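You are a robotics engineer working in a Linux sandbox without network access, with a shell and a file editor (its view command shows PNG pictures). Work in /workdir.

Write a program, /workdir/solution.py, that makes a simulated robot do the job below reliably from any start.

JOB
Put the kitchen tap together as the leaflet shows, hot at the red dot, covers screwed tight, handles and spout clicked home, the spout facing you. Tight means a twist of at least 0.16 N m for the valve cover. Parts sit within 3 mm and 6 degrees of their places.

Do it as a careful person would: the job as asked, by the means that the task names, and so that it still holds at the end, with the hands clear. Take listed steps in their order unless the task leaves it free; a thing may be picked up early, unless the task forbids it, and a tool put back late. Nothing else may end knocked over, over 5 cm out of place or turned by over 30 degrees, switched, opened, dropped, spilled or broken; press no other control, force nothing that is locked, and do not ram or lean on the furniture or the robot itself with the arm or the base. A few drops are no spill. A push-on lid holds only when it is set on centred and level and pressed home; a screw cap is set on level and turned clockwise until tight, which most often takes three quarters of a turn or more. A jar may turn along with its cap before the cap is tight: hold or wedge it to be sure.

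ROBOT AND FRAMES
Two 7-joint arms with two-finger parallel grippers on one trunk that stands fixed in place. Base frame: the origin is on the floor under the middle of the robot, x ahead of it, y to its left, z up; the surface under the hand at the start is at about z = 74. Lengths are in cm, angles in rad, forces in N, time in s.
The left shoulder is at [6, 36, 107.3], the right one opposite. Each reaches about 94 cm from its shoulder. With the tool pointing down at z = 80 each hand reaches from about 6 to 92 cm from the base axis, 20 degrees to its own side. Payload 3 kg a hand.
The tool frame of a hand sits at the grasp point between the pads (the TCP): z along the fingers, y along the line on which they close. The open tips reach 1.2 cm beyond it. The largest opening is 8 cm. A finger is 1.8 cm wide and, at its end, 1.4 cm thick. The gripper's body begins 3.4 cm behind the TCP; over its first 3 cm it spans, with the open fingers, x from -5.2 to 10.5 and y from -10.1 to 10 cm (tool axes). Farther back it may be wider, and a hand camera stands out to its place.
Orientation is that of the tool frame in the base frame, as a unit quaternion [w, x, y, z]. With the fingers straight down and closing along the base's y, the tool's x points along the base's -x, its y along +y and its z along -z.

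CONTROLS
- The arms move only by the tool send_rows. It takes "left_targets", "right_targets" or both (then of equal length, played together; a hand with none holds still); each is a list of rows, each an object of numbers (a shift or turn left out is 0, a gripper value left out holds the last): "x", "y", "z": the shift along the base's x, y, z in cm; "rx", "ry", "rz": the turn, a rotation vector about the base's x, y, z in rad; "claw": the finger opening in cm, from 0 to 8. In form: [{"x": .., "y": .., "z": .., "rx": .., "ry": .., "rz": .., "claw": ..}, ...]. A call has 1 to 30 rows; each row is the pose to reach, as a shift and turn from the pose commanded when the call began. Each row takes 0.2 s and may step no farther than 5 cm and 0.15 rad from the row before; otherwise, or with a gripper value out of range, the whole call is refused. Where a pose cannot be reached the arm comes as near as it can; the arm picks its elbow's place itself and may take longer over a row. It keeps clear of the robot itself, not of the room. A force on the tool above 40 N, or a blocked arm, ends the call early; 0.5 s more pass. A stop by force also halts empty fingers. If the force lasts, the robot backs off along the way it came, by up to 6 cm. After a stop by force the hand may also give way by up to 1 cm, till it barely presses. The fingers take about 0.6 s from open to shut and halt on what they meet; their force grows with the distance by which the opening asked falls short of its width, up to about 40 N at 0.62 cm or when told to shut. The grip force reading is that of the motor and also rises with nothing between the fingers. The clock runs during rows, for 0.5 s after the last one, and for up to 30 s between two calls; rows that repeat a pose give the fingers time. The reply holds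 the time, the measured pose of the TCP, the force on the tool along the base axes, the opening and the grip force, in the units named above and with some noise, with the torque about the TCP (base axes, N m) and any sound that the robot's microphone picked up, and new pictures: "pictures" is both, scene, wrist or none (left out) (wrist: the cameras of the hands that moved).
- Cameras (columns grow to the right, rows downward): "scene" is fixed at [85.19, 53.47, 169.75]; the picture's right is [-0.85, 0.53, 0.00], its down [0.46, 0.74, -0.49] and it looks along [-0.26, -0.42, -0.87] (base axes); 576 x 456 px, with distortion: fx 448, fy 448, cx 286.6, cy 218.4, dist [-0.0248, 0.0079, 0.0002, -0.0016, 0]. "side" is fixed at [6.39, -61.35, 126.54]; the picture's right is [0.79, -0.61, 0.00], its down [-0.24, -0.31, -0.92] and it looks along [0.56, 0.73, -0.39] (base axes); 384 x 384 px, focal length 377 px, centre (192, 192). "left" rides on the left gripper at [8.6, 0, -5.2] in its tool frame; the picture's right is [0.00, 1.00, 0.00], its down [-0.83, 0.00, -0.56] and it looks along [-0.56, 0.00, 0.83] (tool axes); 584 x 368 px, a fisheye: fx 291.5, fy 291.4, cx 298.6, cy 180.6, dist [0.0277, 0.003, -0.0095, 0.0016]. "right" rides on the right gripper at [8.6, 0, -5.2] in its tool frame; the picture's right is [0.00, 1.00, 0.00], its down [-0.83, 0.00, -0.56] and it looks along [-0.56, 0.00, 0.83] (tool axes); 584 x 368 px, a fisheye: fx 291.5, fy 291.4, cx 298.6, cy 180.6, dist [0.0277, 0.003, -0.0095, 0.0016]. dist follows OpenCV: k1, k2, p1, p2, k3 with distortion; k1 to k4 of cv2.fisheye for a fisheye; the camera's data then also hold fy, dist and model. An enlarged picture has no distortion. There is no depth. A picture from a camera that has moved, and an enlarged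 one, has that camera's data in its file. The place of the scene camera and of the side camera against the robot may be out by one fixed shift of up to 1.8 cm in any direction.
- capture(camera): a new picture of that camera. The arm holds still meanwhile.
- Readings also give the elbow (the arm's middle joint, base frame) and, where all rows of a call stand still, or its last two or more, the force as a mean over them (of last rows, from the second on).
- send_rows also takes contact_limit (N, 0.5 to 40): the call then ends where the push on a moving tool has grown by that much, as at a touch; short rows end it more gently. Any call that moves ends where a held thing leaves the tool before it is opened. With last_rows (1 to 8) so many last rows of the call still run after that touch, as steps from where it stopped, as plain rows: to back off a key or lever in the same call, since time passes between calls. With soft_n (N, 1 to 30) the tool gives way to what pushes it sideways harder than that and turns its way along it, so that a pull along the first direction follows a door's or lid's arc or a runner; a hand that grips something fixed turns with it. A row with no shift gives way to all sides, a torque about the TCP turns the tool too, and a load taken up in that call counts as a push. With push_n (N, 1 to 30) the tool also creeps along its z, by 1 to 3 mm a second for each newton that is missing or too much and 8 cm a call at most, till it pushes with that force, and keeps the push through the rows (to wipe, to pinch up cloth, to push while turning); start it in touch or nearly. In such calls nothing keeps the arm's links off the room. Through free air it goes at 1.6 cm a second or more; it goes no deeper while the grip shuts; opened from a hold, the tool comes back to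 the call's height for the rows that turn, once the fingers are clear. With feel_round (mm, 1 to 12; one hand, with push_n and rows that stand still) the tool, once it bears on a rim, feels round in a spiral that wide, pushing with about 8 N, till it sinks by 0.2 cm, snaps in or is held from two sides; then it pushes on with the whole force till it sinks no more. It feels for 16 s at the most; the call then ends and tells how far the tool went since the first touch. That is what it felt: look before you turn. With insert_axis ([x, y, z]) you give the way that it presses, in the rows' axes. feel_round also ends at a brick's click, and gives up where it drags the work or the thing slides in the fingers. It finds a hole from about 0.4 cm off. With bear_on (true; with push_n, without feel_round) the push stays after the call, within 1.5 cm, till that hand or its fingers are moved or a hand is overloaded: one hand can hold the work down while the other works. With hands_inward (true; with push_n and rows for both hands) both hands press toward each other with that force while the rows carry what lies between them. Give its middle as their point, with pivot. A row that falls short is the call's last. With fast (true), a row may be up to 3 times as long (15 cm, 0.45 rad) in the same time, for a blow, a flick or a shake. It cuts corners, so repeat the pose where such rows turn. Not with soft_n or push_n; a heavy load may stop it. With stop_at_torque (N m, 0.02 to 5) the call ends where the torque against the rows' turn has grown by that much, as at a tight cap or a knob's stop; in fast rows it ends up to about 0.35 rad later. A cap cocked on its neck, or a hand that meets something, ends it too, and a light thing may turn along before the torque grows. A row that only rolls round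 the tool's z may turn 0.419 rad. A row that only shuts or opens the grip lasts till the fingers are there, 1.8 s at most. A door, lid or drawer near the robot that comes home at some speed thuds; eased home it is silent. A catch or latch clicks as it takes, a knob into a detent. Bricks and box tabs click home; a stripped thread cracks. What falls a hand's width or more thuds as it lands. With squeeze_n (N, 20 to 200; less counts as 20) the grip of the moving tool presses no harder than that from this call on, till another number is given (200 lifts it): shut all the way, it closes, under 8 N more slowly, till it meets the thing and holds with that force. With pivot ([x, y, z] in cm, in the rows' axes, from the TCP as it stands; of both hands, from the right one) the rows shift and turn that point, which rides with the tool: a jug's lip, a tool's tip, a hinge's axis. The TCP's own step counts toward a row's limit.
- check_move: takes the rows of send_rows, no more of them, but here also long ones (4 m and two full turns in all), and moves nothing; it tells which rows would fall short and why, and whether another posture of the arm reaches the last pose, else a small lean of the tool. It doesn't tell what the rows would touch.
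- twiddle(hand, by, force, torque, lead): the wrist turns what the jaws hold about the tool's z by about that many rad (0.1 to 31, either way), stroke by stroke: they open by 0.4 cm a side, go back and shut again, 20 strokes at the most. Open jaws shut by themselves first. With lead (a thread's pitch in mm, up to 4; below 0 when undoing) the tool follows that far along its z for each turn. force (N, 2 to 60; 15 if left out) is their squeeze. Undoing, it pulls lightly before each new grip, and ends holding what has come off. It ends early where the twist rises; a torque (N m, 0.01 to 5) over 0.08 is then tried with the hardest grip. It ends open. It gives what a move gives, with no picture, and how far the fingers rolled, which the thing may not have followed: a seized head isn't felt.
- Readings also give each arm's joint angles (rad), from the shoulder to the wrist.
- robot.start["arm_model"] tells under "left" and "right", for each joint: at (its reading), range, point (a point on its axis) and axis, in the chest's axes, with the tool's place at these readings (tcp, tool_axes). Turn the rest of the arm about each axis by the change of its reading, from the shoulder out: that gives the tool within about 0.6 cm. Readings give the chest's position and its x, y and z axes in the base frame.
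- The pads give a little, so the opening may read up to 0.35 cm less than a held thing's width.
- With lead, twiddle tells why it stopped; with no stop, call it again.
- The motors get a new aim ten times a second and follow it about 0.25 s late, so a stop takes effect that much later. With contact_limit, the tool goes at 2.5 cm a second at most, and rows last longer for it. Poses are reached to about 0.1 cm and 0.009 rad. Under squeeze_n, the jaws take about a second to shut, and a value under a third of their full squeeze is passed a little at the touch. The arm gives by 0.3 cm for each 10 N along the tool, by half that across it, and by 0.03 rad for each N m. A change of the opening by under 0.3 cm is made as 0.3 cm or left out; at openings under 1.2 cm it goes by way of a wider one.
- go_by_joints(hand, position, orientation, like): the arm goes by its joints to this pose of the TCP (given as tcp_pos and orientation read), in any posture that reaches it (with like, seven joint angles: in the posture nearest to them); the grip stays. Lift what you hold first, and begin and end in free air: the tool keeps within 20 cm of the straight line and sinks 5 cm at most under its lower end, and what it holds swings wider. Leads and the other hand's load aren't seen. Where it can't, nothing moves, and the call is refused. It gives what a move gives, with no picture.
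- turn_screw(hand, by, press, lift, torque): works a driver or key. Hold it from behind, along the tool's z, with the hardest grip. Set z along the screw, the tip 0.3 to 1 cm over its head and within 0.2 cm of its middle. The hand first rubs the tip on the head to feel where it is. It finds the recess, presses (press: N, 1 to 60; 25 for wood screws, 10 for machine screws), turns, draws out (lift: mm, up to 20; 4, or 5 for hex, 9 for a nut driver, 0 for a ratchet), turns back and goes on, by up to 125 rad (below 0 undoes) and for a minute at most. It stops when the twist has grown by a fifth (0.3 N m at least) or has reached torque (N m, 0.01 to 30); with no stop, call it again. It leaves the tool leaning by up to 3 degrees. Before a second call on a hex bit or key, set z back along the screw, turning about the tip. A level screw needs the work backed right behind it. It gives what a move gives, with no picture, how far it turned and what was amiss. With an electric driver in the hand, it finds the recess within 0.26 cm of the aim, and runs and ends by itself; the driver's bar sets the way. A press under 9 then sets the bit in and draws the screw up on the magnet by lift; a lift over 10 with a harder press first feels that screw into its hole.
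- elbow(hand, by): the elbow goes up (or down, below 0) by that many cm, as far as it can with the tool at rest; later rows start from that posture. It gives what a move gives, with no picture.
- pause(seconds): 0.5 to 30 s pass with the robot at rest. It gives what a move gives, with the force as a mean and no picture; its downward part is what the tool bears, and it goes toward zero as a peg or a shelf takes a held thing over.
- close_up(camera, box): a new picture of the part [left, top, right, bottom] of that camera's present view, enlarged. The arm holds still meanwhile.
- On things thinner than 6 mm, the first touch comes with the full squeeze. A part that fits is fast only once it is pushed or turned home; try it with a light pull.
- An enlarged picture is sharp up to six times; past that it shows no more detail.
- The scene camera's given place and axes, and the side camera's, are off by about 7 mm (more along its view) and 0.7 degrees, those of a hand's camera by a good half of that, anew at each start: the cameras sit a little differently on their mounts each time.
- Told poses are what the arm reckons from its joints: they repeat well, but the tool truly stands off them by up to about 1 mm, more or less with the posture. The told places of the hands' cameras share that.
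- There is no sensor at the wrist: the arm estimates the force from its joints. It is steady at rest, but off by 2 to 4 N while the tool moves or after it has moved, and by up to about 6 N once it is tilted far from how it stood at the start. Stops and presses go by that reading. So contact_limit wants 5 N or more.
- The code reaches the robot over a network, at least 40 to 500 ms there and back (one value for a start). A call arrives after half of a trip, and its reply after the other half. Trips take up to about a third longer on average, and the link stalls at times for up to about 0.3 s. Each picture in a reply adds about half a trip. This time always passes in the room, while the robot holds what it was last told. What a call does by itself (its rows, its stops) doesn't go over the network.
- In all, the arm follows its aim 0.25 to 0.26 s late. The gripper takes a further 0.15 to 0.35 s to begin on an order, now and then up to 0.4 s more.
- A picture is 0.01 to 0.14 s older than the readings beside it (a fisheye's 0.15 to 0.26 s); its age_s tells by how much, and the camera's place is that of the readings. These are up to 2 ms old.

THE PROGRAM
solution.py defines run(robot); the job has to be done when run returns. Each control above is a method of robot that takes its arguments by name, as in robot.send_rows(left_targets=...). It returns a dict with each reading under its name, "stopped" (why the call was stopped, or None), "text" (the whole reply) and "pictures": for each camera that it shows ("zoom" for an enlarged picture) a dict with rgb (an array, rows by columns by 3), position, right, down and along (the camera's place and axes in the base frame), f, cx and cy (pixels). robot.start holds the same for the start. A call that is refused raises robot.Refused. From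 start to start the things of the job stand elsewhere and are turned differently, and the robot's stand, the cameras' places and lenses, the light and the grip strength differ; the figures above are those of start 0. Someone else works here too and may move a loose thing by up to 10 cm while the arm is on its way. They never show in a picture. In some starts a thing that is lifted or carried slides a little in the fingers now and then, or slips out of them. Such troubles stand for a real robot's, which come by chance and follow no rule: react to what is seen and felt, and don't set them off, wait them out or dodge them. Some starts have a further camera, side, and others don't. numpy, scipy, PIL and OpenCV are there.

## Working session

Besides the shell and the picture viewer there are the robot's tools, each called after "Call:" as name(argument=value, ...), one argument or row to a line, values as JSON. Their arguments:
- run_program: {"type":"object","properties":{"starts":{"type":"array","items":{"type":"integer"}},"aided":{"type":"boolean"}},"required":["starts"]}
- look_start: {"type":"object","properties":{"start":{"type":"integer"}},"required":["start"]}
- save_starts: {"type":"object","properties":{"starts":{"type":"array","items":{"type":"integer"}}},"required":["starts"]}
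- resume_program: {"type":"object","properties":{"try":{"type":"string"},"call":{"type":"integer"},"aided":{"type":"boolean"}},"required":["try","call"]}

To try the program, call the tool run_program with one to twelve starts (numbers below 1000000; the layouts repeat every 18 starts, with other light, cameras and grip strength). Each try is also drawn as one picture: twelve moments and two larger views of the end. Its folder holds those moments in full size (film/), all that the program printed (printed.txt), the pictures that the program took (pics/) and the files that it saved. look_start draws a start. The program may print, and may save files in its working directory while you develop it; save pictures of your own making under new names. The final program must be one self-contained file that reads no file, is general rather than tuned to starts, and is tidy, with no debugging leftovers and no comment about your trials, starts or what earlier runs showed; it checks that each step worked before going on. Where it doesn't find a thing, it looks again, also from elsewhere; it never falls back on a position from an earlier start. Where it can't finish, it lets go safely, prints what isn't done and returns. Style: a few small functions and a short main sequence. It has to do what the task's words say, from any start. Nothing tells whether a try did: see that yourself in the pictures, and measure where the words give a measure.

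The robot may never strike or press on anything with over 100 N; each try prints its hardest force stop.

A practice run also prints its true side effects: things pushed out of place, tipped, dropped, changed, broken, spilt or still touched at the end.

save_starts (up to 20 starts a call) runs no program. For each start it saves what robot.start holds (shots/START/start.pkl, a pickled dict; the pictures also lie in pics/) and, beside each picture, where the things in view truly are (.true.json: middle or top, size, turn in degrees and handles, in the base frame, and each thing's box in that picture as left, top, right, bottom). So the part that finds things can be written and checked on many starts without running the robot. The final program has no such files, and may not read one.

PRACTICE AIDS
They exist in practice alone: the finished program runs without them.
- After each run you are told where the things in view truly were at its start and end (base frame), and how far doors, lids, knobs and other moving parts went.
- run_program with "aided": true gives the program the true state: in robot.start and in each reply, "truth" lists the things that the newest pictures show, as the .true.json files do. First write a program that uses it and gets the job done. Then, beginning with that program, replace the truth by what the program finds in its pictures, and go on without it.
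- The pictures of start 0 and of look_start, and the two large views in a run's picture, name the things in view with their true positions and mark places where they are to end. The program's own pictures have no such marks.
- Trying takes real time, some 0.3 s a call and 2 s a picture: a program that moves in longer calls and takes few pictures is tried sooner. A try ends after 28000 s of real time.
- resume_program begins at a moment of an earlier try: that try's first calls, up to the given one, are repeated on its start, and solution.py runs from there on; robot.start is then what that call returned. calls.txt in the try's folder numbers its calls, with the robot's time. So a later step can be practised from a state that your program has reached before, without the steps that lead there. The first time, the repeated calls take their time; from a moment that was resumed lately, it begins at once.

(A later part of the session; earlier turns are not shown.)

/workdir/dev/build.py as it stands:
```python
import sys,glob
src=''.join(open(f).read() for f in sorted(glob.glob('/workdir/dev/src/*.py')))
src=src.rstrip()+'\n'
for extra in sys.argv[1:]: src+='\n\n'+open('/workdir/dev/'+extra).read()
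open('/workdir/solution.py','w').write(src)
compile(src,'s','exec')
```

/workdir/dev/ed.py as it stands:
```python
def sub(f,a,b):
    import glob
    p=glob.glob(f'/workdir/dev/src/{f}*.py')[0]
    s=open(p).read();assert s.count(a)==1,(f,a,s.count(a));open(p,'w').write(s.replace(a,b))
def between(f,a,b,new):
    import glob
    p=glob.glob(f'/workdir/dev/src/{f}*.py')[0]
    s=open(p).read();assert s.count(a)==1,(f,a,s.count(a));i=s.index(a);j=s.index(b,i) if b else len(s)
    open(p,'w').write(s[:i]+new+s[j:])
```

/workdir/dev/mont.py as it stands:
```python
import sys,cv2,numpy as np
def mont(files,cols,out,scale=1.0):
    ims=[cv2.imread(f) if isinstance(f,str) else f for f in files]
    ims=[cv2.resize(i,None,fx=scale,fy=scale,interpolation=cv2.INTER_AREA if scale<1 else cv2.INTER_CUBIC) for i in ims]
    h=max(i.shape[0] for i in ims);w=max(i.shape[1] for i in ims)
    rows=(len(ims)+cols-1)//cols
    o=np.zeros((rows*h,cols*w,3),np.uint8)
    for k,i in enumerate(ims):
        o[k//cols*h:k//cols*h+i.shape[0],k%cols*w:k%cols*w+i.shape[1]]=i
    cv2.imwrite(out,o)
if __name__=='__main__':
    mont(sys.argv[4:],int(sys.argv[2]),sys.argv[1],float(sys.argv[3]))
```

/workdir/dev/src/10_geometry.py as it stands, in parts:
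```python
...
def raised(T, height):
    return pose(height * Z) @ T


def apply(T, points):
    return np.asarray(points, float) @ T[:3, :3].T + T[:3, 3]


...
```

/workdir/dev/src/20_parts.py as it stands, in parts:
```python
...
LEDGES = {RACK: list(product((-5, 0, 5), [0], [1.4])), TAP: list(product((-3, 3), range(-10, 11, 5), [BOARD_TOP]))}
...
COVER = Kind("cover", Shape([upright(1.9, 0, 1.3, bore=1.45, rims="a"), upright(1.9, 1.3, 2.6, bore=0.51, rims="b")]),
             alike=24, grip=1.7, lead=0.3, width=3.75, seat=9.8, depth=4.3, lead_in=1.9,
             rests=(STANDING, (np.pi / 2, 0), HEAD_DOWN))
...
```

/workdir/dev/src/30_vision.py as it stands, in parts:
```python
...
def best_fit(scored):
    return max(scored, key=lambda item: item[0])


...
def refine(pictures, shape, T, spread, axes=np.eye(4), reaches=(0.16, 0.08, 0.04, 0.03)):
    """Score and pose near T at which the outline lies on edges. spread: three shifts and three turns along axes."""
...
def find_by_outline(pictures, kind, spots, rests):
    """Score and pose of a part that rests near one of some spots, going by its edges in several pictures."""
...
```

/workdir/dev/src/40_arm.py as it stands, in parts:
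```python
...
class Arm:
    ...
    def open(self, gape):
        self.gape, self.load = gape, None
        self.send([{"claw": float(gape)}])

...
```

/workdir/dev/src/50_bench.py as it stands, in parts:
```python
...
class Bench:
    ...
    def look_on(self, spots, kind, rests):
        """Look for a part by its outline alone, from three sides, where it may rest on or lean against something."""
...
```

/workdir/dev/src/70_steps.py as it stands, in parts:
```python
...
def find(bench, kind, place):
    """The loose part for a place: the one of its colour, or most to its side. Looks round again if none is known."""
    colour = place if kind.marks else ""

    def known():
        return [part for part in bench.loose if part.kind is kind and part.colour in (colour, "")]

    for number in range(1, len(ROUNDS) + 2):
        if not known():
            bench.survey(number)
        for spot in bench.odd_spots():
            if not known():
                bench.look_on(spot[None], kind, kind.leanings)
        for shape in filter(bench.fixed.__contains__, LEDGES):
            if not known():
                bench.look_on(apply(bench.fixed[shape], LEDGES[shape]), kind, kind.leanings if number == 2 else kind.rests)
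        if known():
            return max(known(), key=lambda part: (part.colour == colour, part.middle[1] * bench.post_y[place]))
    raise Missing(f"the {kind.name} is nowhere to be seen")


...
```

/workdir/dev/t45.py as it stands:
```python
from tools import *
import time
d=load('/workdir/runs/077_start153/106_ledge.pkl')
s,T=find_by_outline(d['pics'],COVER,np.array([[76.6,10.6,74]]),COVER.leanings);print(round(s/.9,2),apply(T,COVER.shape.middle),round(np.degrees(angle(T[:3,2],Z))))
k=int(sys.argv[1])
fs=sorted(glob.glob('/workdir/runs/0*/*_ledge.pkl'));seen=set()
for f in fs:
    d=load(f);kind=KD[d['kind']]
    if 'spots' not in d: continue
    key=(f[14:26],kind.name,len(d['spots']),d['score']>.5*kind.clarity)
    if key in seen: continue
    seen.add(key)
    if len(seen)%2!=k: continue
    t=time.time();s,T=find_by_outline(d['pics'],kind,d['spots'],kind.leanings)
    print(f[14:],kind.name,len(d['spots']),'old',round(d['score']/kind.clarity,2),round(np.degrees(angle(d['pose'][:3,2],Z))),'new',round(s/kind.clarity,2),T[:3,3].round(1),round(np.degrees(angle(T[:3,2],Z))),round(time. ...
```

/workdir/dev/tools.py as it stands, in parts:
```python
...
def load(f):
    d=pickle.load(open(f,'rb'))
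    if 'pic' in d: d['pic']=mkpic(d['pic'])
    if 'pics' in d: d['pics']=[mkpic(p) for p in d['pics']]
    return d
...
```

```bash
cd /workdir/dev; cat src/40_arm.py; cat m_resume.py; cat dbg.py
```

```text
# ---------------------------------------------------------------- the arms

DOWN = pose(turn=np.pi * Y)                                      # tool pointing down, camera toward the robot
CAMERA = pose((8.6, 0, -5.2), -0.5966 * Y) @ spin(np.pi / 2)     # a hand's camera in its tool frame
BODY = [(-2.2, -10.1, -6, 2.2, 10.1, -3.4), (-3.3, -10.1, -10, 3.3, 10.1, -6),
        (-5.3, -1.8, -8.5, 11, 1.8, -4.5), (-4.8, -4.8, -29, 4.8, 4.8, -10)]
FOLDED, STRETCHED, WRIST_TURN = 25.0, 71.9, 2.86                 # from shoulder to wrist; last joint, to either side


def finger_boxes(opening):
    near = opening / 2
    sizes = ((near + 1.5, -0.6, 1.25), (near + 2.7, -3.4, -0.6))
    return [(-0.9, y0, z0, 0.9, y1, z1) for far, z0, z1 in sizes for y0, y1 in ((near, far), (-far, -near))]


def distance_to_boxes(points, boxes):
    boxes = np.array(boxes)
    outside = np.maximum(boxes[:, :3] - points[:, None], points[:, None] - boxes[:, 3:])
    return norm(np.maximum(outside, 0)).min(initial=9)


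def lowest(T, boxes):
    """Height over the table of the lowest corner of some boxes that ride with the tool."""
    return T[2, 3] - TABLE + (np.reshape(boxes, (-1, 2, 3)) * T[2, :3]).min(1).sum(1).min()


def viewpoint(point, distance, heading, slant):
    """Tool pose from which its camera looks at a point, slanting from straight down toward a heading."""
    return pose(point) @ spin(heading) @ pose(turn=(0.5966 - slant) * Y) @ DOWN @ pose(-apply(CAMERA, distance * Z))


def hover(T):
    """The pose, backed off from T, from which the hand's camera sees what lies at T."""
    return raised(T @ pose(-7 * Z), 2)


def rows_for(path, start):
    """The rows of a path; their turns run on past half a revolution."""
    rows, turn = [], np.zeros(3)
    for T in path:
        short = rotvec(T @ inv(start))
        turn = min(short, short - 2 * np.pi * unit(short), key=lambda other: norm(other - turn))
        rows.append(dict(zip(("x", "y", "z", "rx", "ry", "rz"), map(float, np.r_[T[:3, 3] - start[:3, 3], turn]))))
    return rows


class Arm:
    """One arm with its gripper and camera. load is the part it holds, with its pose in the tool frame."""

    def __init__(self, robot, side):
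        self.robot, self.side, self.sign = robot, side, 1 if side == "left" else -1
        self.shoulder, self.home = np.array([6, 36 * self.sign, 107.3]), [38, 50 * self.sign, 108]
        self.reply, self.lens = robot.start, robot.start["pictures"][side]
        self.mount, self.table_tint, self.load = np.eye(4), None, None
        self.gape, self.clicks = 8.0, 0

    def reading(self, name):
        return self.reply[f"{self.side}_{name}"]

    @property
    def pose(self):
        return pose(self.reading("tcp_pos"), Rotation.from_quat(np.roll(self.reading("orientation"), -1)).as_rotvec())

    def heading(self, point):
        return bearing(point - self.shoulder)

    def wrist(self, T):
        """The middle of the wrist, and the direction in which the forearm bulges there."""
        behind, z = apply(T, -20.7 * Z), T[:3, 2]
        bulge = unit(cross(self.shoulder - behind + 30 * Z, z))
        return behind + 8.8 * cross(z, bulge), bulge

    def coordinates(self, T):
        """Position, tilt and turn of the tool; the turn is counted within the range of the last joint."""
        tilt = unit(cross(-Z, T[:3, 2])) * angle(-Z, T[:3, 2])
        middle = self.heading(apply(T, -20.7 * Z)) - 0.77 * self.sign
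        return np.r_[T[:3, 3], tilt, middle + wrap(bearing((pose(turn=-tilt) @ T @ DOWN)[:, 0]) - middle)]

    def slack(self, T):
        """How far the arm is, at a pose, from the ends of its elbow's range (cm) and of its last joint (rad)."""
        twist = self.coordinates(T)[6] - self.heading(apply(T, -20.7 * Z)) + 0.77 * self.sign
        span = norm(self.wrist(T)[0] - self.shoulder)
        return min(STRETCHED - span, span - FOLDED), WRIST_TURN - abs(twist)

    def drawn_in(self, T):
        """The same pose, or one nearer to the shoulder at that height if the arm would be at full stretch."""
        out = self.wrist(T)[0] - self.shoulder
        beyond = norm(out[:2]) - np.sqrt((STRETCHED - 1.5) ** 2 - out[2] ** 2)
        return pose(-max(beyond, 0) * unit(out * (1, 1, 0))) @ T

    def reaches(self, T):
        stretch, twist = self.slack(T)
        return stretch > 0.6 and twist > 0.15

    def clearance(self, T, cloud, opening, load=None):
        """Least distance from the hand, the forearm and the load to the obstacles; the fingers may near the table."""
        local, (wrist, bulge) = apply(inv(T), cloud), self.wrist(T)
        near_body = local[(local[:, 2] < -0.2) & (np.abs(local[:, 0]) < 14.2) & (np.abs(local[:, 1]) < 13.3)]
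        gaps = [distance_to_boxes(near_body, BODY), lowest(T, BODY),
                distance_to_boxes(local[norm(local) < 10.5], finger_boxes(opening))]
        forearm = wrist + 20 * unit(self.shoulder + 30 * Z - wrist)
        for end in (wrist, wrist + 8.5 * bulge):
            high = cloud[cloud[:, 2] > end[2] - 11]
            gaps += [end[2] - TABLE - 7, distance_to_segment(high, end, forearm).min(initial=20) - 7]
        if load:
            boxes = [np.r_[piece.min(0), piece.max(0)] for piece in load.kind.shape.pieces]
            local = apply(inv(load.pose), local)
            near = norm(local - load.kind.shape.middle) < load.kind.shape.radius + 4
            gaps += [distance_to_boxes(local[near], boxes), lowest(T @ load.pose, boxes)]
        return min(gaps)

    def route(self, stops, step=4.0, turn=0.13):
        """Poses in short steps through the stops, turning the way that the wrist can."""
        path, stops = [], [self.coordinates(T) for T in stops]
        for a, b in zip(stops, stops[1:]):
            n = np.ceil(max(norm(b[:3] - a[:3]) / step, np.hypot(norm(b[3:6] - a[3:6]), b[6] - a[6]) / turn))
            path += [pose(c[:3], c[3:6]) @ spin(c[6]) @ DOWN for c in np.linspace(a, b, int(n) + 1)[1:]]
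        return path

    def can_follow(self, stops):
        path = self.route([self.pose] + stops, step=30, turn=0.8)[:30]
        try:
            answer = self.robot.check_move(**{f"{self.side}_targets": rows_for(path, self.pose)})
        except self.robot.Refused:
            return True
        return f"{self.side} hand would fall short" not in answer

    def send(self, rows, **options):
        """Play rows; returns why the call was stopped, if it was."""
        self.reply = self.robot.send_rows(**{f"{self.side}_targets": rows}, **options)
        self.clicks += "snap" in self.reply["text"]
        if self.load and ("left the tool" in (self.reply["stopped"] or "") or self.reading("opening") < 0.4):
            name, self.load = self.load.kind.name, None
            raise Trouble(f"the {name} slipped out of the fingers")
        return self.reply["stopped"]

    def follow(self, path, **options):
        for i in range(0, len(path), 20):
            stopped = self.send(rows_for(path[i:i + 20], self.pose), **options)
            if stopped:
                return stopped
        return None

    def move(self, *stops, step=4.0, **options):
        """Move through free air and come to rest."""
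        stopped = self.follow(self.route([self.pose, *stops], step) + [stops[-1]] * 2, **options)
        if stopped or norm(self.pose[:3, 3] - stops[-1][:3, 3]) > 1:
            raise Trouble(f"the {self.side} arm {'met something' if stopped else 'fell short'}")

    def back_off(self):
        """Draw the hand up and back, as far as it will go."""
        self.follow(self.route([self.pose, raised(self.pose, 3), hover(self.pose)], step=1.5))

    def lift_elbow(self):
        """Bring the elbow back up if it has swung out to a side, where it could meet a wall."""
        sideways = unit(cross(Z, self.wrist(self.pose)[0] - self.shoulder))
        if abs((self.reading("elbow") - self.shoulder) @ sideways) > 9:
            self.reply = self.robot.elbow(hand=self.side, by=30)

    def untwist(self):
        """Bring the arm back to its usual posture if its wrist has flipped over."""
        if abs(self.reading("joint angles")[4]) > 2.2:
            self.back_off()
            self.reply = self.robot.go_by_joints(hand=self.side, position=self.home, orientation=[0, 0, 1, 0],
                                                 like=list(self.robot.start[f"{self.side}_joint angles"]))

    def open(self, gape):
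        self.gape, self.load = gape, None
        self.send([{"claw": float(gape)}])

    def shut(self):
        """Shut the jaws, a second time if a stop by force has halted them."""
        if self.send([{"claw": 0.0}]):
            self.send([{"claw": 0.0}])

    def capture(self):
        return Picture(self.robot.capture(camera=self.side)["pictures"][self.side], self.mount)

    def look(self, point, radius):
        """An enlarged picture of a ball round a point."""
        view = Picture(self.lens)
        view.pose = self.pose @ CAMERA @ self.mount
        centre, half = view.project(point), max(radius * view.scale(point), 24)
        low, high = (np.clip(centre + d, 0, view.rgb.shape[1::-1]).astype(int) for d in (-half, half))
        if (high - low).min() < 12:
            raise Trouble(f"the {self.side} camera cannot see the place")
        reply = self.robot.close_up(camera=self.side, box=[*map(int, low), *map(int, high)])
        return Picture(reply["pictures"]["zoom"], self.mount)


# practice only: go on from a saved state of the bench
_CASES=[('071_start115',159,'063_plan','held',1),('071_start115',161,'063_plan','wrong',1),('071_start115',166,'063_plan','fit',1),('068_start101',235,'120_noplan','',1),('054_start91',222,'112_noplan','',1),('054_start97',149,'064_noplan','',1),('047_start73',91,'017_noplan','',1),
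('037_start60',92,'016_noplan','',1),('037_start62',356,'123_noplan','',1),('054_start99',262,'120_plan','fit',2),('054_start90',315,'156_plan','forget',1),
('047_start65',233,'092_noplan','',1)]
def _run(robot):
    now=robot._r.start['time_s']
    def when(c): return abs(now-[float(l.split()[1]) for l in open(f'/workdir/runs/{c[0]}/calls.txt') if l.split()[0]==str(c[1])][0])
    run_,call,state,how,steps=min(_CASES,key=when);print('The case',run_,call)
    d=_pk.load(open(f'/workdir/runs/{run_}/{state}.pkl','rb'));KD={k.name:k for k in KINDS}
    robot._r.start['pictures']={s:robot.capture(camera=s)['pictures'][s] for s in ('left','right')}
    b=Bench(robot);b.fixed={globals()[k]:v for k,v in d['fixed'].items()};b.post_y=d['post_y']
    b.loose=[Part(KD[k],T,c) for k,T,c in d['loose'] if not(how and np.allclose(T,d['part'][1]))]
    b.fitted={(KD[k],pl):Part(KD[k],T,fast=True) for k,pl,T in d['fitted']}
    for a,m,t in zip(b.arms,d['mounts'],d['tints']): a.mount,a.table_tint=m,t
    todo=[s for s in STEPS if s not in b.fitted][:steps]
    if how=='fit': b.fitted[todo[0]]=Part(todo[0][0],d['args'][0])
    elif how in('held','wrong'):
        arm=b.arms[0];arm.gape=5.2;G=_pk.load(open(f'/workdir/runs/{run_}/071_fit.pkl','rb'))['guess'];W=_pk.load(open(f'/workdir/runs/{run_}/072_fit.pkl','rb'))['pose']
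        arm.load=Part(COVER,inv(arm.pose)@G);goal=b.seat(*todo[0]);goal=goal@spin(bearing((inv(goal)@G)[:,0]))
        if how=='wrong':
            real=check_load
            def once(arm):
                arm.load.pose=inv(arm.pose)@W;globals()['check_load']=real;return True
            globals()['check_load']=once
        try: insert(b,arm,goal,todo[0][1])
        except Trouble as t: print('Trying again',t);recover(b)
    else: recover(b)
    try:
        b.to_do=todo
        while b.to_do: persist(b,install_next)
    except Missing as m: print('Stopped',m)
    print('The steps are done.')
import json, pickle as _pk, time as _time, sys as _sys
np.set_printoptions(precision=2, suppress=True, linewidth=170)
KINDS=(VALVE,COVER,HANDLE,BUSH,SPOUT)
_N=[0];_TRUTH=[None];_T0=[0]
def _xyz(T): return np.round(np.r_[T[:3,3],np.degrees(angle(T[:3,2],Z)),np.degrees(bearing(T[:3,0]))],2)
def _save(name,obj):
    _N[0]+=1;_pk.dump(obj,open(f'{_N[0]:03d}_{name}.pkl','wb'))
def _pic(p): return dict(rgb=p.rgb,fisheye=p.fisheye,focal=p.focal,centre=p.centre,dist=p.dist,told=p.told,pose=p.pose)
def _name(shape):
    for k in KINDS:
        if k.shape.cloud is shape.cloud: return k.name
    return [k for k,v in globals().items() if v is shape][0]
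def _state(b): return dict(fixed={_name(k):v for k,v in b.fixed.items()},loose=[(p.kind.name,p.pose,p.colour) for p in b.loose],fitted=[(k[0].name,k[1],p.pose) for k,p in b.fitted.items()],post_y=b.post_y,mounts=[a.mount for a in b.arms],tints=[a.table_tint for a in b.arms])
def _truth_of(name,near):
    c=[t for t in _TRUTH[0] or [] if name in t['name'].split()[-1]]
    return min(c,key=lambda t:norm(np.array(t['centre'])-near)) if c else None
def _wrap(name,post,pre=lambda *a:None):
    f=globals()[name]
    def g(*a,**k):
        t=_time.process_time();pre(*a);r=f(*a,**k);post(r,round(_time.process_time()-t,1),*a);return r
    globals()[name]=g
def _p_rec(r,t,picture,things,pixel,kinds,reach):
    s,p=r;print('   recognise',_N[0]+1,round(s,2),p.kind.name,p.colour,_xyz(p.pose),'cpu',t)
    _save('rec',dict(pic=_pic(picture),things=things,pixel=pixel,reach=reach,kind=p.kind.name,pose=p.pose,score=s))
_wrap('recognise',_p_rec)
def _p_out(r,t,pictures,kind,spots,rests):
    print('LEDGE',_N[0]+1,kind.name,round(r[0],2),_xyz(r[1]),'cpu',t);_save('ledge',dict(pics=[_pic(p) for p in pictures],kind=kind.name,pose=r[1],score=r[0],spots=spots))
_wrap('find_by_outline',_p_out)
_wrap('place_outline',lambda r,t,*a: print('   outline',a[2],round(r[0],2),_xyz(r[1])))
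_refine=refine
def refine(pictures,shape,T,spread,*a,**k):
    s,U=_refine(pictures,shape,T,spread,*a,**k)
    who=_sys._getframe(1).f_code.co_name
    if who=='fit': return s,U
    if who=='settle': who=_sys._getframe(2).f_code.co_name
    if who=='<genexpr>': who=_sys._getframe(3).f_code.co_name
    if who=='settle': who=_sys._getframe(4).f_code.co_name
    if who not in ('recognise','sight_tap'):
        _save('fit',dict(pics=[_pic(p) for p in pictures],kind=_name(shape),pose=U,guess=T,score=s,spread=spread,who=who))
        print('   fit',_N[0],who,_name(shape),round(s,2),_xyz(U))
    return s,U
def _p_plan(r,t,b,part,*a):
    c=lambda T:np.round(r.arm.coordinates(T)[[0,1,2,3,4,6]],1)
    print('PLAN',_T0[0],part.kind.name,part.colour,_xyz(part.pose)[:4].round(1),r and (r.arm.side,round(r.width,1),c(r.take),c(r.goal@inv(r.part.pose)@r.take),round(np.degrees(angle(r.goal[:3,2],Z)))),'cpu',t)
    _save('plan' if r else 'noplan',dict(_state(b),part=(part.kind.name,part.pose),args=a))
_wrap('plan_rescue',lambda r,t,b,p: (print('RESCUE'),_p_plan(r,t,b,p)));_wrap('plan_carry',_p_plan);_wrap('plan_clearing',_p_plan)
_wrap('plan_touch',lambda r,t,*a: print('  touch',_sys._getframe(3).f_code.co_name,r[0].side,np.round(r[0].coordinates(r[1]),1)))
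_B=[0]
def _p_load(r,t,arm,ok=None):
    L=arm.load;D=L.pose@inv(_B[0]);t=_truth_of(L.kind.name,apply(arm.pose,L.middle));d=L.middle-apply(_B[0],L.kind.shape.middle)
    big=norm(d)>.12 or norm(rotvec(D))>.04 or r is False
    tr=t and (apply(inv(arm.pose),t['centre'])-L.middle,t['tilt'],round(np.degrees(angle((arm.pose@L.pose)[:3,2],Z))))
    print('  LOAD' if big or tr and (norm(tr[0])>.2 or abs(tr[1]-tr[2])>2) else '   load',r is not False,arm.reading('opening'),d,rotvec(D),'true-fit',tr)
_wrap('check_load',_p_load,lambda arm:_B.__setitem__(0,arm.load.pose.copy()))
_wrap('sight_spout',lambda r,t,b,arm,g:_p_load(True,t,arm),lambda b,arm,g:_B.__setitem__(0,arm.load.pose.copy()))
_wrap('socket_shift',lambda r,t,*a: print('  shift',r[:3,3]))
_wrap('inspect',lambda r,t,b,p: print('  seen',p.kind.name,p.fast,None if r is None else (round(float(r[2,3]-p.pose[2,3]),2),round(np.degrees(rotvec(r@inv(p.pose))[2])))))
_wrap('push',lambda r,t,arm,T,beyond,limit,*a: print('  push',limit,'left',round(r,2),'off',arm.pose[:2,3]-T[:2,3],'F',arm.reading('ft_force'),bool(arm.reply['stopped'])))
class _Spy:
    def __init__(s,r): s._r=r;s.n=0
    def __getattr__(s,name):
        f=getattr(s._r,name)
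        if not callable(f) or name=='Refused': return f
        def g(**k):
            s.n+=1;r=f(**k);_TRUTH[0]=r.get('truth') or _TRUTH[0];_T0[0]=f"#{s.n}"
            odd=[l[:70] for l in r['text'].split('\n') if l.startswith('heard') or (name=='twiddle' or 'feel_round' in k) and not l.startswith(('left_','right_','chest','time_s','stop','strokes')) and 'joints allow' not in l]
            if r.get('stopped') and 'changed by as much as was asked' not in r['stopped']: odd.append('STOP '+r['stopped'].split('): ')[-1][:60])
            if 'left_elbow' in r:
                sides=[x for x in ('left','right') if x+'_targets' in k or k.get('hand')==x]
                for x in sides: open('joints.txt','a').write(json.dumps([s.n,x,r[x+'_tcp_pos'],r[x+'_elbow'],r[x+'_joint angles']],default=lambda a:a.tolist())+'\n')
            if name=='check_move': odd=[f'{a}: {b}'[:140] for a,b in r.items() if 'fall short' in a]
            if odd: print('  #',s.n,name[:7],r.get('time_s'),*odd)
            return r
        return g
def _log():
    import builtins
    log=open('log.txt','w');real=builtins.print
    def tee(*a,**k):
        real(*a,file=log,flush=True)
        if str(a[0]).startswith(('Trying','Stopped','The ')): real(*a)
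    globals()['print']=tee
_run=run
def run(robot):
    _log();_run(_Spy(robot));print('cpu',round(_time.process_time()))
_survey=Bench.survey
def survey(b,number=0):
    print('SURVEY',number);_survey(b,number);_save('state',_state(b))
    print('  loose',[(p.kind.name,p.colour,*np.round(p.middle[:2],1).tolist()) for p in b.loose])
Bench.survey=survey
```

```bash
cd /workdir/dev; cat > t47.py <<'E'
from tools import *
d=load('/workdir/runs/077_start153/106_ledge.pkl');P=d['pics']
kind=COVER
def fit(T): return refine(P, kind.shape, T, [0.3] * 3 + [0.1] * 3, reaches=(0.3, 0.2, 0.12, 0.06))
s,T=find_by_outline(P,COVER,np.array([[76.6,10.6,74]]),COVER.leanings);print(s,apply(T,COVER.shape.middle),T[:3,2])
for i in range(3):
    s,T=fit(T@kind.shape.upended);print(s,apply(T,COVER.shape.middle),T[:3,2])
E
python3 t47.py; grep -n "best_fit\|def fit" src/*.py
```

```text
0.6617387989847484 [76.194 11.125 76.295] [-0.002 -0.6    0.8  ]
0.7548121425571042 [76.194 11.15  76.313] [ 0.001  0.6   -0.8  ]
0.6728145791027512 [76.194 11.121 76.292] [-0.002 -0.6    0.8  ]
0.736318920897026 [76.194 11.148 76.31 ] [ 0.001  0.6   -0.8  ]
src/30_vision.py:111:def best_fit(scored):
src/30_vision.py:223:    score, T = best_fit(refine([picture], kind.shape, T, ON_TABLE, reaches=(2 * cell, cell, 0.04, 0.03))
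src/30_vision.py:241:    return best_fit(found)
src/30_vision.py:246:    def fit(T):
src/30_vision.py:254:    score, T = best_fit(map(fit, found[:8]))
src/30_vision.py:255:    return best_fit([(score, T), fit(T @ kind.shape.upended)])
src/70_steps.py:147:    score, T = refine(close, SPIGOT, best_fit(fits)[1], (0.1, 0.1, 0.1, 0, 0, 0))
src/70_steps.py:246:        score, T = best_fit(fits)
```

```bash
cd /workdir/dev; cat > e5.py <<'E'
from ed import *
sub('30','''    score, T = best_fit(map(fit, found[:8]))
    return best_fit([(score, T), fit(T @ kind.shape.upended)])
''','''    fits = [best_fit(map(fit, found[:8]))]
    for _ in range(2):
        fits.append(fit(fits[-1][1] @ kind.shape.upended))
    return best_fit(fits)
''')
sub('70','''                bench.look_on(apply(bench.fixed[shape], LEDGES[shape]), kind, kind.leanings if number == 2 else kind.rests)
''','''                spots = apply(bench.fixed[shape], LEDGES[shape])
                bench.look_on(spots, kind, kind.leanings if number == 2 else kind.rests)
''')
E
python3 e5.py; python3 t47.py; (python3 t45.py 0 > o0.txt &  python3 t45.py 1 > o1.txt; wait); cat o0.txt o1.txt
```

```text
0.7548121425571042 [76.194 11.15  76.313] [ 0.001  0.6   -0.8  ]
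0.6728145791027512 [76.194 11.121 76.292] [-0.002 -0.6    0.8  ]
0.736318920897026 [76.194 11.148 76.31 ] [ 0.001  0.6   -0.8  ]
0.6792217461838987 [76.194 11.12  76.285] [-0.001 -0.6    0.8  ]
Still running in the background as job /tmp/bash_jobs.1000/e693b2af194c (pid 17430).
```

```bash
cd /workdir/runs/077_start153; grep -n "PLAN\|Trying\|Stopped\|SURVEY\|LEDGE\|RESCUE" log.txt | head -50; ls *.pkl | grep -v "fit\|rec"
```

```text
8:SURVEY 0
18:PLAN #74 valve hot [63.2 -9.4 74.   0. ] ('left', 2.2, array([63.2, -9.4, 77.5,  0. , -0.1,  0.1]), array([74.5,  1.5, 86. , -0. , -0.1, -0.5]), 0) cpu 1.4
37:PLAN #95 valve cold [64.  9. 74.  0.] ('right', 2.2, array([64. ,  8.9, 77.5,  0. ,  0. ,  1.8]), array([ 74.4, -13.5,  86. ,   0. ,  -0. ,   1.6]), 0) cpu 1.2
56:PLAN #117 cover  [78.8 32.  74.   0. ] ('left', 3.8, array([78.8, 32. , 76. , -0.1, -0.1, -0.7]), array([74.6,  1.5, 85.8, -0.1, -0. , -1.3]), 0) cpu 1.9
64:Trying again: the cover slipped out of the fingers.
65:PLAN #136 cover  [84.  22.8 74.   0. ] ('left', 3.8, array([83.9, 22.8, 76. , -0.1, -0.1, -0.8]), array([74.6,  1.6, 85.8, -0.2, -0. , -1.3]), 0) cpu 1.6
74:Trying again: the cover slipped out of the fingers.
78:SURVEY 1
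92:LEDGE 73 cover 0.77 [76.27 16.23 75.51  0.17 -0.03] cpu 4.4
93:PLAN #187 cover  [76.3 16.2 75.5  0.2] ('left', 3.8, array([76.3, 16.2, 77.5,  0. , -0. , -1. ]), array([74.6,  1.5, 85.8, -0. , -0. , -1.3]), 0) cpu 2.9
122:SURVEY 1
134:LEDGE 106 cover 0.37 [70.09 14.02 75.73 93.04 89.7 ] cpu 4.2
143:LEDGE 115 cover 0.34 [68.83  0.1  80.15 88.27 89.25] cpu 11.5
144:SURVEY 2
154:LEDGE 125 cover 0.37 [82.16 17.77 76.79 91.04 -0.64] cpu 3.0
163:LEDGE 134 cover 0.35 [68.81  0.11 80.4  88.07 89.26] cpu 11.1
164:SURVEY 3
174:LEDGE 144 cover 0.37 [82.18 17.73 76.65 91.02 -0.65] cpu 4.7
183:LEDGE 153 cover 0.35 [68.82  0.06 80.26 88.06 89.27] cpu 14.2
184:SURVEY 4
195:LEDGE 164 cover 0.36 [82.14 17.77 76.83 90.92 -0.53] cpu 4.5
204:LEDGE 173 cover 0.36 [68.86  2.96 80.37 88.21 89.35] cpu 13.0
205:Stopped: the cover is nowhere to be seen. Not done: cold cover, hot handle, cold handle, middle bush, middle spout.
011_state.pkl
012_plan.pkl
027_plan.pkl
042_plan.pkl
049_plan.pkl
064_state.pkl
073_ledge.pkl
074_plan.pkl
097_state.pkl
106_ledge.pkl
115_ledge.pkl
116_state.pkl
125_ledge.pkl
134_ledge.pkl
135_state.pkl
144_ledge.pkl
153_ledge.pkl
155_state.pkl
164_ledge.pkl
173_ledge.pkl
```

```bash
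cd /workdir/runs/077_start153; sed -n 93,135p log.txt | cut -c1-170; sed -n 205,220p calls.txt | cut -c1-140; cat /workdir/dev/o0.txt /workdir/dev/o1.txt
```

```text
PLAN #187 cover  [76.3 16.2 75.5  0.2] ('left', 3.8, array([76.3, 16.2, 77.5,  0. , -0. , -1. ]), array([74.6,  1.5, 85.8, -0. , -0. , -1.3]), 0) cpu 2.9
   recognise 75 0.4 handle  [ 77.94  12.35  74.82  48.13 -18.2 ] cpu 2.6
   fit 76 check_place cover 1.02 [76.28 16.3  75.51  0.17  0.99]
   fit 77 check_place cover 1.02 [ 76.28  16.3   75.51   0.17 -10.44]
   fit 78 check_place cover 1.01 [76.28 16.3  75.51  0.17 -5.82]
   fit 79 check_place cover 0.94 [76.24 16.31 75.51  0.17 -7.76]
   fit 80 check_place cover 0.93 [76.24 16.31 75.51  0.17 -9.95]
   fit 81 check_place cover 0.95 [76.24 16.31 75.51  0.17 -3.14]
   fit 82 check_load cover 0.93 [ 74.63   1.45  92.76   0.12 -15.38]
   fit 83 check_load cover 1.0 [ 74.67   1.45  92.76   0.98 -15.63]
   load True 3.68 [-0.05  0.04  0.  ] [-0.  0. -0.] true-fit None
   fit 84 socket_shift VALVE_HEAD 0.87 [74.57  1.6  82.47  0.    0.36]
  shift [-0.04  0.09  0.  ]
  push 8 left 0.66 off [-0.03 -0.04] F [0.9, -1.1, 0.4] True
   fit 85 inspect cover 0.97 [ 74.55   1.55  84.28   0.   -15.83]
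   fit 86 inspect cover 0.97 [ 74.55   1.55  84.29   0.   -15.87]
   fit 87 inspect cover 0.97 [ 74.55   1.55  84.29   0.   -15.89]
   fit 88 inspect cover 0.97 [ 74.55   1.55  84.29   0.   -15.84]
   fit 89 inspect cover 0.97 [ 74.55   1.55  84.28   0.   -15.84]
  seen cover False (0.48, 0)
  touch screw_tight left [74.6  1.5 86.2 -0.  -0.   0.  -1.2]
  # 212 twiddle 486.2 fingers rolled: 18.5
  # 213 twiddle 510.8 fingers rolled: 0.471 STOP the twist at the wrist rose to the torque asked for
   fit 90 inspect cover 0.78 [ 74.55   1.54  83.85   0.   -15.83]
   fit 91 inspect cover 0.79 [ 74.55   1.54  83.85   0.   -15.92]
   fit 92 inspect cover 0.78 [ 74.55   1.55  83.85   0.   -15.84]
   fit 93 inspect cover 0.26 [ 74.58   1.53  86.4    0.   -15.78]
   fit 94 inspect cover 0.26 [ 74.58   1.53  86.41   0.   -15.79]
  seen cover True (0.05, 0)
SURVEY 1
   recognise 95 0.56 handle cold [76.45 11.23 74.82 48.13 11.24] cpu 2.4
   recognise 96 0.04 spout  [  67.77   -8.67   75.2    90.   -174.39] cpu 1.3
  loose [('handle', 'hot', 46.7, -8.1), ('bush', '', 68.4, 21.8), ('handle', 'cold', 54.9, -26.9), ('spout', '', 82.1, -37.9), ('handle', 'cold', 76.9, 10.1)]
   fit 98 find_by_outline cover 0.37 [70.09 14.02 75.73 93.04 89.7 ]
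   fit 99 find_by_outline cover 0.29 [ 72.73  14.07  76.29  86.81 -90.45]
   fit 100 find_by_outline cover 0.36 [82.15 17.75 76.71 91.06 -0.55]
   fit 101 find_by_outline cover 0.31 [69.96 15.97 76.76 87.93 89.4 ]
   fit 102 find_by_outline cover 0.21 [  76.53   11.08   75.72   28.25 -136.32]
   fit 103 find_by_outline cover 0.17 [ 75.42  10.82  75.57  30.34 136.8 ]
   fit 104 find_by_outline cover 0.27 [ 82.01  15.14  76.99  88.95 179.48]
   fit 105 find_by_outline cover 0.33 [79.42 17.77 76.68 91.03 -0.56]
LEDGE 106 cover 0.37 [70.09 14.02 75.73 93.04 89.7 ] cpu 4.2
   fit 107 find_by_outline cover 0.27 [ 73.69  -9.47  79.92  90.39 -90.03]
205 408.5 s send_rows
206 411.0 s send_rows
207 411.2 s close_up
208 411.8 s check_move
209 412.8 s send_rows
210 415.1 s send_rows
211 419.8 s send_rows
212 486.2 s twiddle
213 510.8 s twiddle
214 512.3 s send_rows
215 514.4 s send_rows
216 515.9 s send_rows
217 516.1 s close_up
218 519.1 s send_rows
219 519.3 s capture
220 519.6 s close_up
0.84 [76.194 11.15  76.313] 143
036_start55/020_ledge.pkl cover 10 old 0.44 90 new 0.5 [ 63.9 -15.5  79.7] 85 41
037_start55/041_ledge.pkl valve 3 old 0.45 85 new 0.83 [74.4 15.3 76.5] 98 35
037_start58/047_ledge.pkl valve 3 old 0.08 85 new 0.19 [72.6 15.3 80.7] 156 48
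037_start58/130_ledge.pkl handle 3 old 0.93 0 new 1.01 [78.4 14.8 75.3] 1 71
037_start58/178_ledge.pkl bush 10 old 1.25 0 new 1.26 [70.6 -9.9 77.8] 0 45
037_start60/102_ledge.pkl cover 10 old 0.99 0 new 1.01 [71.6  7.8 77.8] 2 39
037_start60/196_ledge.pkl handle 10 old 0.73 0 new 0.72 [70.6 -7.  77.7] 1 220
037_start62/051_ledge.pkl valve 3 old 0.07 85 new 0.27 [75.  17.6 78.3] 145 40
054_start90/172_ledge.pkl bush 3 old 0.48 83 new 0.48 [63.  35.4 76.8] 83 18
0.84 [76.194 11.15  76.313] 143
036_start55/011_ledge.pkl cover 3 old 0.8 0 new 0.79 [68.9 14.9 75.4] 2 18
037_start55/028_ledge.pkl valve 3 old 0.92 0 new 0.94 [72.2 14.9 75.4] 0 38
037_start55/050_ledge.pkl valve 10 old 0.23 0 new 0.38 [ 68.9 -13.7  84.2] 156 154
037_start58/056_ledge.pkl valve 10 old 0.84 0 new 0.89 [70.7 -9.8 77.9] 0 134
037_start58/169_ledge.pkl bush 3 old 0.28 80 new 0.31 [73.  15.2 75.8] 80 17
037_start60/093_ledge.pkl cover 3 old 0.25 90 new 0.41 [84.6 24.6 76.5] 114 12
037_start60/187_ledge.pkl handle 3 old 0.19 61 new 0.36 [81.6 25.3 75.5] 68 58
037_start62/024_ledge.pkl valve 3 old 0.85 0 new 0.86 [67.3 20.4 75.4] 0 33
```

```bash
cd /workdir/dev; python3 - <<'E'
s=open('m_resume.py').read()
s=s.replace("_CASES=[","_CASES=[('077_start153',215,'074_plan','fit',2),('077_start151',302,'x','',1),",1)
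open('m_resume.py','w').write(s)
E
python3 build.py dbg.py m_resume.py; awk 'length>120{print FILENAME": "FNR}' src/*.py; cat o0.txt o1.txt | tail -n 12; pgrep -f t45
```

```text
037_start62/051_ledge.pkl valve 3 old 0.07 85 new 0.27 [75.  17.6 78.3] 145 40
054_start90/172_ledge.pkl bush 3 old 0.48 83 new 0.48 [63.  35.4 76.8] 83 18
054_start99/155_ledge.pkl bush 3 old 0.32 89 new 0.36 [87.3 15.2 77.5] 115 21
0.84 [76.194 11.15  76.313] 143
036_start55/011_ledge.pkl cover 3 old 0.8 0 new 0.79 [68.9 14.9 75.4] 2 18
037_start55/028_ledge.pkl valve 3 old 0.92 0 new 0.94 [72.2 14.9 75.4] 0 38
037_start55/050_ledge.pkl valve 10 old 0.23 0 new 0.38 [ 68.9 -13.7  84.2] 156 154
037_start58/056_ledge.pkl valve 10 old 0.84 0 new 0.89 [70.7 -9.8 77.9] 0 134
037_start58/169_ledge.pkl bush 3 old 0.28 80 new 0.31 [73.  15.2 75.8] 80 17
037_start60/093_ledge.pkl cover 3 old 0.25 90 new 0.41 [84.6 24.6 76.5] 114 12
037_start60/187_ledge.pkl handle 3 old 0.19 61 new 0.36 [81.6 25.3 75.5] 68 58
037_start62/024_ledge.pkl valve 3 old 0.85 0 new 0.86 [67.3 20.4 75.4] 0 33
17438
17439
```

Call:
resume_program(
  try="077_start153",
  call=215,
)

```text
start 153: the program ran to its end; ended at 1014 s after 193 calls; force stops 0; side effects: none; picture: runs/078_start153/film.png
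truly, at the start (base frame, cm): hot tap valve middle [63.5, -9.5, 77.0], turned 67.0 degrees; cold tap valve middle [64.1, 8.8, 77.0], turned -17.0 degrees; spout bush middle [68.4, 21.6, 75.4], turned -141.0 degrees; valve cover middle [83.8, 22.8, 75.3], turned -159.0 degrees; hot tap handle middle [47.0, -8.3, 75.6], turned -137.0 degrees; valve cover middle [78.6, 31.9, 75.3], turned -179.0 degrees; cold tap handle middle [55.3, -27.3, 75.6], turned -136.0 degrees; tap spout middle [82.4, -38.2, 75.2], turned -154.0 degrees
truly, at the end (base frame, cm): hot tap valve middle [74.5, 1.6, 85.5], turned 31.0 degrees; cold tap valve middle [74.5, -13.5, 85.5], turned -30.0 degrees; spout bush middle [68.4, 21.6, 75.4], turned -141.0 degrees; valve cover middle [76.2, 11.1, 76.2], turned 177.0 degrees; hot tap handle middle [47.0, -8.3, 75.6], turned -137.0 degrees; valve cover middle [74.5, 1.5, 85.1], turned 150.0 degrees; cold tap handle middle [55.3, -27.3, 75.6], turned -136.0 degrees; tap spout middle [82.4, -38.2, 75.2], turned -154.0 degrees; tap leaflet middle [99.3, 3.8, 87.3], turned -89.0 degrees
The case 077_start153 215
Stopped the cover is nowhere to be seen
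The steps are done.
```

```bash
cd /workdir/runs/078_start153; grep -v "^   fit" log.txt | cut -c1-190 | head -60
```

```text
The case 077_start153 215
  seen cover False (0.06, 0)
  touch screw_tight left [74.6  1.5 86.2 -0.  -0.   0.  -1.2]
  # 10 twiddle 539.2 fingers rolled: 0.035 STOP the twist at the wrist rose to the torque asked for
  seen cover True (0.04, 0)
SURVEY 1
   recognise 11 0.58 handle cold [76.47 11.22 74.82 48.13 10.96] cpu 3.3
   recognise 12 0.42 cover  [75.45 11.29 75.87 90.   93.05] cpu 2.1
   recognise 13 0.44 bush  [74.94 10.95 75.33 80.21 98.78] cpu 2.9
   recognise 14 0.07 spout  [  67.68   -8.43   75.2    90.   -177.56] cpu 1.1
  loose [('handle', 'hot', 46.7, -8.1), ('bush', '', 68.4, 21.8), ('handle', 'cold', 54.9, -26.9), ('spout', '', 82.1, -37.9)]
LEDGE 16 cover 0.48 [ 76.3   10.46  77.1  151.17 165.73] cpu 5.9
LEDGE 17 cover 0.48 [ 68.58  -1.22  75.78 105.36 -90.58] cpu 5.9
LEDGE 18 cover 0.39 [72.22 17.87 76.69 90.94 -0.54] cpu 2.1
LEDGE 19 cover 0.35 [68.8   0.08 80.41 88.04 89.1 ] cpu 6.1
SURVEY 2
   recognise 20 0.64 handle  [76.32 12.22 74.82 48.13 15.39] cpu 2.1
   recognise 21 0.35 cover  [ 76.3   10.62  76.6  180.     2.41] cpu 2.1
   recognise 22 0.34 cover  [  77.12   10.6    75.87   90.   -116.57] cpu 1.9
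  loose [('handle', 'hot', 46.7, -8.1), ('bush', '', 68.4, 21.8), ('handle', 'cold', 54.9, -26.9), ('spout', '', 82.1, -37.9)]
LEDGE 24 cover 0.52 [  76.32   10.43   77.13  151.58 -177.07] cpu 4.9
LEDGE 25 cover 0.41 [84.7  15.29 76.28 64.9  89.45] cpu 12.0
LEDGE 26 cover 0.36 [ 79.3  -12.43  78.97 112.57 -89.89] cpu 36.1
SURVEY 3
   recognise 27 0.34 cover  [74.69 10.56 75.87 90.   98.26] cpu 2.2
   recognise 28 0.3 cover  [ 75.22  11.02  75.87  90.   108.74] cpu 2.1
  loose [('handle', 'hot', 46.7, -8.1), ('bush', '', 68.4, 21.8), ('handle', 'cold', 54.9, -26.9), ('spout', '', 82.1, -37.9)]
LEDGE 30 cover 0.53 [ 76.33  11.7   74.85  28.85 168.35] cpu 3.9
LEDGE 31 cover 0.37 [72.34 17.85 77.17 90.94 -0.48] cpu 2.5
LEDGE 32 cover 0.36 [68.83  0.12 80.26 88.18 89.45] cpu 6.5
SURVEY 4
   recognise 33 0.57 handle cold [76.45 11.22 74.82 48.13 11.31] cpu 2.1
   recognise 34 0.44 cover  [75.45 10.83 75.87 90.   92.51] cpu 3.0
   recognise 35 0.42 bush  [74.92 10.96 75.33 80.21 98.79] cpu 3.0
   recognise 36 0.07 spout  [  67.64   -8.42   75.2    90.   -177.88] cpu 1.0
  loose [('handle', 'hot', 46.7, -8.1), ('bush', '', 68.4, 21.8), ('handle', 'cold', 54.9, -26.9), ('spout', '', 82.1, -37.9)]
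LEDGE 38 cover 0.43 [ 76.26  10.44  77.2  151.46 167.19] cpu 3.8
LEDGE 39 cover 0.44 [ 69.41  -2.06  76.61 108.72 -90.45] cpu 5.7
LEDGE 40 cover 0.38 [82.17 17.76 76.69 91.13 -0.73] cpu 2.0
LEDGE 41 cover 0.35 [68.81  0.11 80.18 88.08 89.19] cpu 9.0
Stopped the cover is nowhere to be seen
The steps are done.
cpu 144
```

```bash
cd /workdir/dev; cat > t47.py <<'E'
from tools import *
import time
kind=COVER
for f in ['077_start153/106']+['078_start153/0%d'%k for k in (16,24,30,38)]:
    d=load(f'/workdir/runs/{f}_ledge.pkl');P=d['pics']
    def fit(T): return refine(P, kind.shape, T, [0.3] * 3 + [0.1] * 3, reaches=(0.3, 0.2, 0.12, 0.06))
    if f[:3]=='077': d['score'],d['pose']=find_by_outline(P,COVER,np.array([[76.6,10.6,74]]),COVER.leanings)
    s,T=d['score'],d['pose'];print(f,round(s,2),apply(T,COVER.shape.middle),T[:3,2])
    t=time.time()
    for i in range(3):
        s,T=best_fit([(s,T)]+[fit(raised(U,z)) for U in (T,T@kind.shape.upended) for z in (0,.5)]);print('   ',round(s,2),apply(T,COVER.shape.middle),T[:3,2],round(time.time()-t,1))
E
python3 t47.py
```

```text
077_start153/106 0.75 [76.194 11.15  76.313] [ 0.001  0.6   -0.8  ]
    0.75 [76.194 11.15  76.313] [ 0.001  0.6   -0.8  ] 0.3
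    0.75 [76.194 11.15  76.313] [ 0.001  0.6   -0.8  ] 0.6
    0.75 [76.194 11.15  76.313] [ 0.001  0.6   -0.8  ] 1.0
078_start153/016 0.48 [76.329 11.1   75.965] [ 0.018  0.482 -0.876]
    0.81 [76.266 11.131 76.193] [ 0.003  0.599 -0.801] 0.4
    0.81 [76.266 11.131 76.193] [ 0.003  0.599 -0.801] 0.8
    0.81 [76.266 11.131 76.193] [ 0.003  0.599 -0.801] 1.1
078_start153/024 0.52 [76.343 11.063 75.992] [ 0.022  0.475 -0.879]
    0.8 [76.277 11.101 76.227] [ 0.002  0.601 -0.799] 0.4
    0.8 [76.277 11.101 76.227] [ 0.002  0.601 -0.799] 0.8
    0.8 [76.277 11.101 76.227] [ 0.002  0.601 -0.799] 1.1
078_start153/030 0.53 [76.315 11.057 75.985] [-0.008 -0.482  0.876]
    0.85 [76.293 11.116 76.204] [ 0.002  0.599 -0.801] 0.4
    0.86 [76.293 11.115 76.202] [ 0.001  0.6   -0.8  ] 0.8
    0.86 [76.293 11.115 76.202] [ 0.001  0.6   -0.8  ] 1.1
078_start153/038 0.43 [76.317 11.076 76.068] [ 0.04   0.476 -0.878]
    0.78 [76.288 11.107 76.263] [-0.     0.599 -0.801] 0.4
    0.78 [76.288 11.107 76.263] [-0.     0.599 -0.801] 0.8
    0.78 [76.288 11.107 76.263] [-0.     0.599 -0.801] 1.2
```

```bash
cd /workdir/dev; cat > e5.py <<'E'
from ed import *
sub('30','''    fits = [best_fit(map(fit, found[:8]))]
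    for _ in range(2):
        fits.append(fit(fits[-1][1] @ kind.shape.upended))
    return best_fit(fits)
''','''    score, T = best_fit(map(fit, found[:8]))
    for _ in range(2):
        variants = [raised(way_up, z) for way_up, z in product((T, T @ kind.shape.upended), (0, 0.5))]
        score, T = best_fit([(score, T), *map(fit, variants)])
    return score, T
''')
E
python3 e5.py; python3 build.py dbg.py m_resume.py; cat o0.txt o1.txt | awk '{print $1,$2,$3,$5,$8}' | tail -n 30
```

```text
037_start55/041_ledge.pkl valve 3 0.45 0.83
037_start58/047_ledge.pkl valve 3 0.08 0.19
037_start58/130_ledge.pkl handle 3 0.93 1.01
037_start58/178_ledge.pkl bush 10 1.25 1.26
037_start60/102_ledge.pkl cover 10 0.99 1.01
037_start60/196_ledge.pkl handle 10 0.73 0.72
037_start62/051_ledge.pkl valve 3 0.07 0.27
054_start90/172_ledge.pkl bush 3 0.48 0.48
054_start99/155_ledge.pkl bush 3 0.32 0.36
061_start99/024_ledge.pkl bush 7 1.0 1.01
071_start115/097_ledge.pkl cover 15 0.34 1.15
071_start115/116_ledge.pkl cover 10 0.51 0.6
077_start153/073_ledge.pkl cover 3 0.86 0.86
077_start153/115_ledge.pkl cover 10 0.38 0.38
0.84 [76.194 11.15 143 
036_start55/011_ledge.pkl cover 3 0.8 0.79
037_start55/028_ledge.pkl valve 3 0.92 0.94
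037_start55/050_ledge.pkl valve 10 0.23 0.38
037_start58/056_ledge.pkl valve 10 0.84 0.89
037_start58/169_ledge.pkl bush 3 0.28 0.31
037_start60/093_ledge.pkl cover 3 0.25 0.41
037_start60/187_ledge.pkl handle 3 0.19 0.36
037_start62/024_ledge.pkl valve 3 0.85 0.86
037_start62/060_ledge.pkl valve 10 0.69 0.69
054_start90/181_ledge.pkl bush 10 0.36 0.33
054_start99/164_ledge.pkl bush 10 0.36 0.42
067_start99/024_ledge.pkl bush 7 1.06 1.06
071_start115/107_ledge.pkl cover 3 0.41 0.46
074_start115/024_ledge.pkl cover 15 1.14 1.15
077_start153/106_ledge.pkl cover 3 0.41 0.43
```

Call:
resume_program(
  try="077_start153",
  call=215,
)

```text
start 153: the program ran to its end; ended at 870 s after 119 calls; force stops 0; side effects: none; picture: runs/079_start153/film.png
truly, at the start (base frame, cm): hot tap valve middle [63.5, -9.5, 77.0], turned 67.0 degrees; cold tap valve middle [64.1, 8.8, 77.0], turned -17.0 degrees; spout bush middle [68.4, 21.6, 75.4], turned -141.0 degrees; valve cover middle [83.8, 22.8, 75.3], turned -159.0 degrees; hot tap handle middle [47.0, -8.3, 75.6], turned -137.0 degrees; valve cover middle [78.6, 31.9, 75.3], turned -179.0 degrees; cold tap handle middle [55.3, -27.3, 75.6], turned -136.0 degrees; tap spout middle [82.4, -38.2, 75.2], turned -154.0 degrees
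truly, at the end (base frame, cm): hot tap valve middle [74.5, 1.6, 85.5], turned 31.0 degrees; cold tap valve middle [74.5, -13.5, 85.5], turned -30.0 degrees; spout bush middle [68.4, 21.6, 75.4], turned -141.0 degrees; valve cover middle [74.5, -13.5, 85.1], turned 151.0 degrees; hot tap handle middle [47.0, -8.3, 75.6], turned -137.0 degrees; valve cover middle [74.5, 1.5, 85.1], turned 150.0 degrees; cold tap handle middle [55.3, -27.3, 75.6], turned -136.0 degrees; tap spout middle [82.4, -38.2, 75.2], turned -154.0 degrees; tap leaflet middle [99.3, 3.8, 87.3], turned -89.0 degrees
The case 077_start153 215
The steps are done.
```

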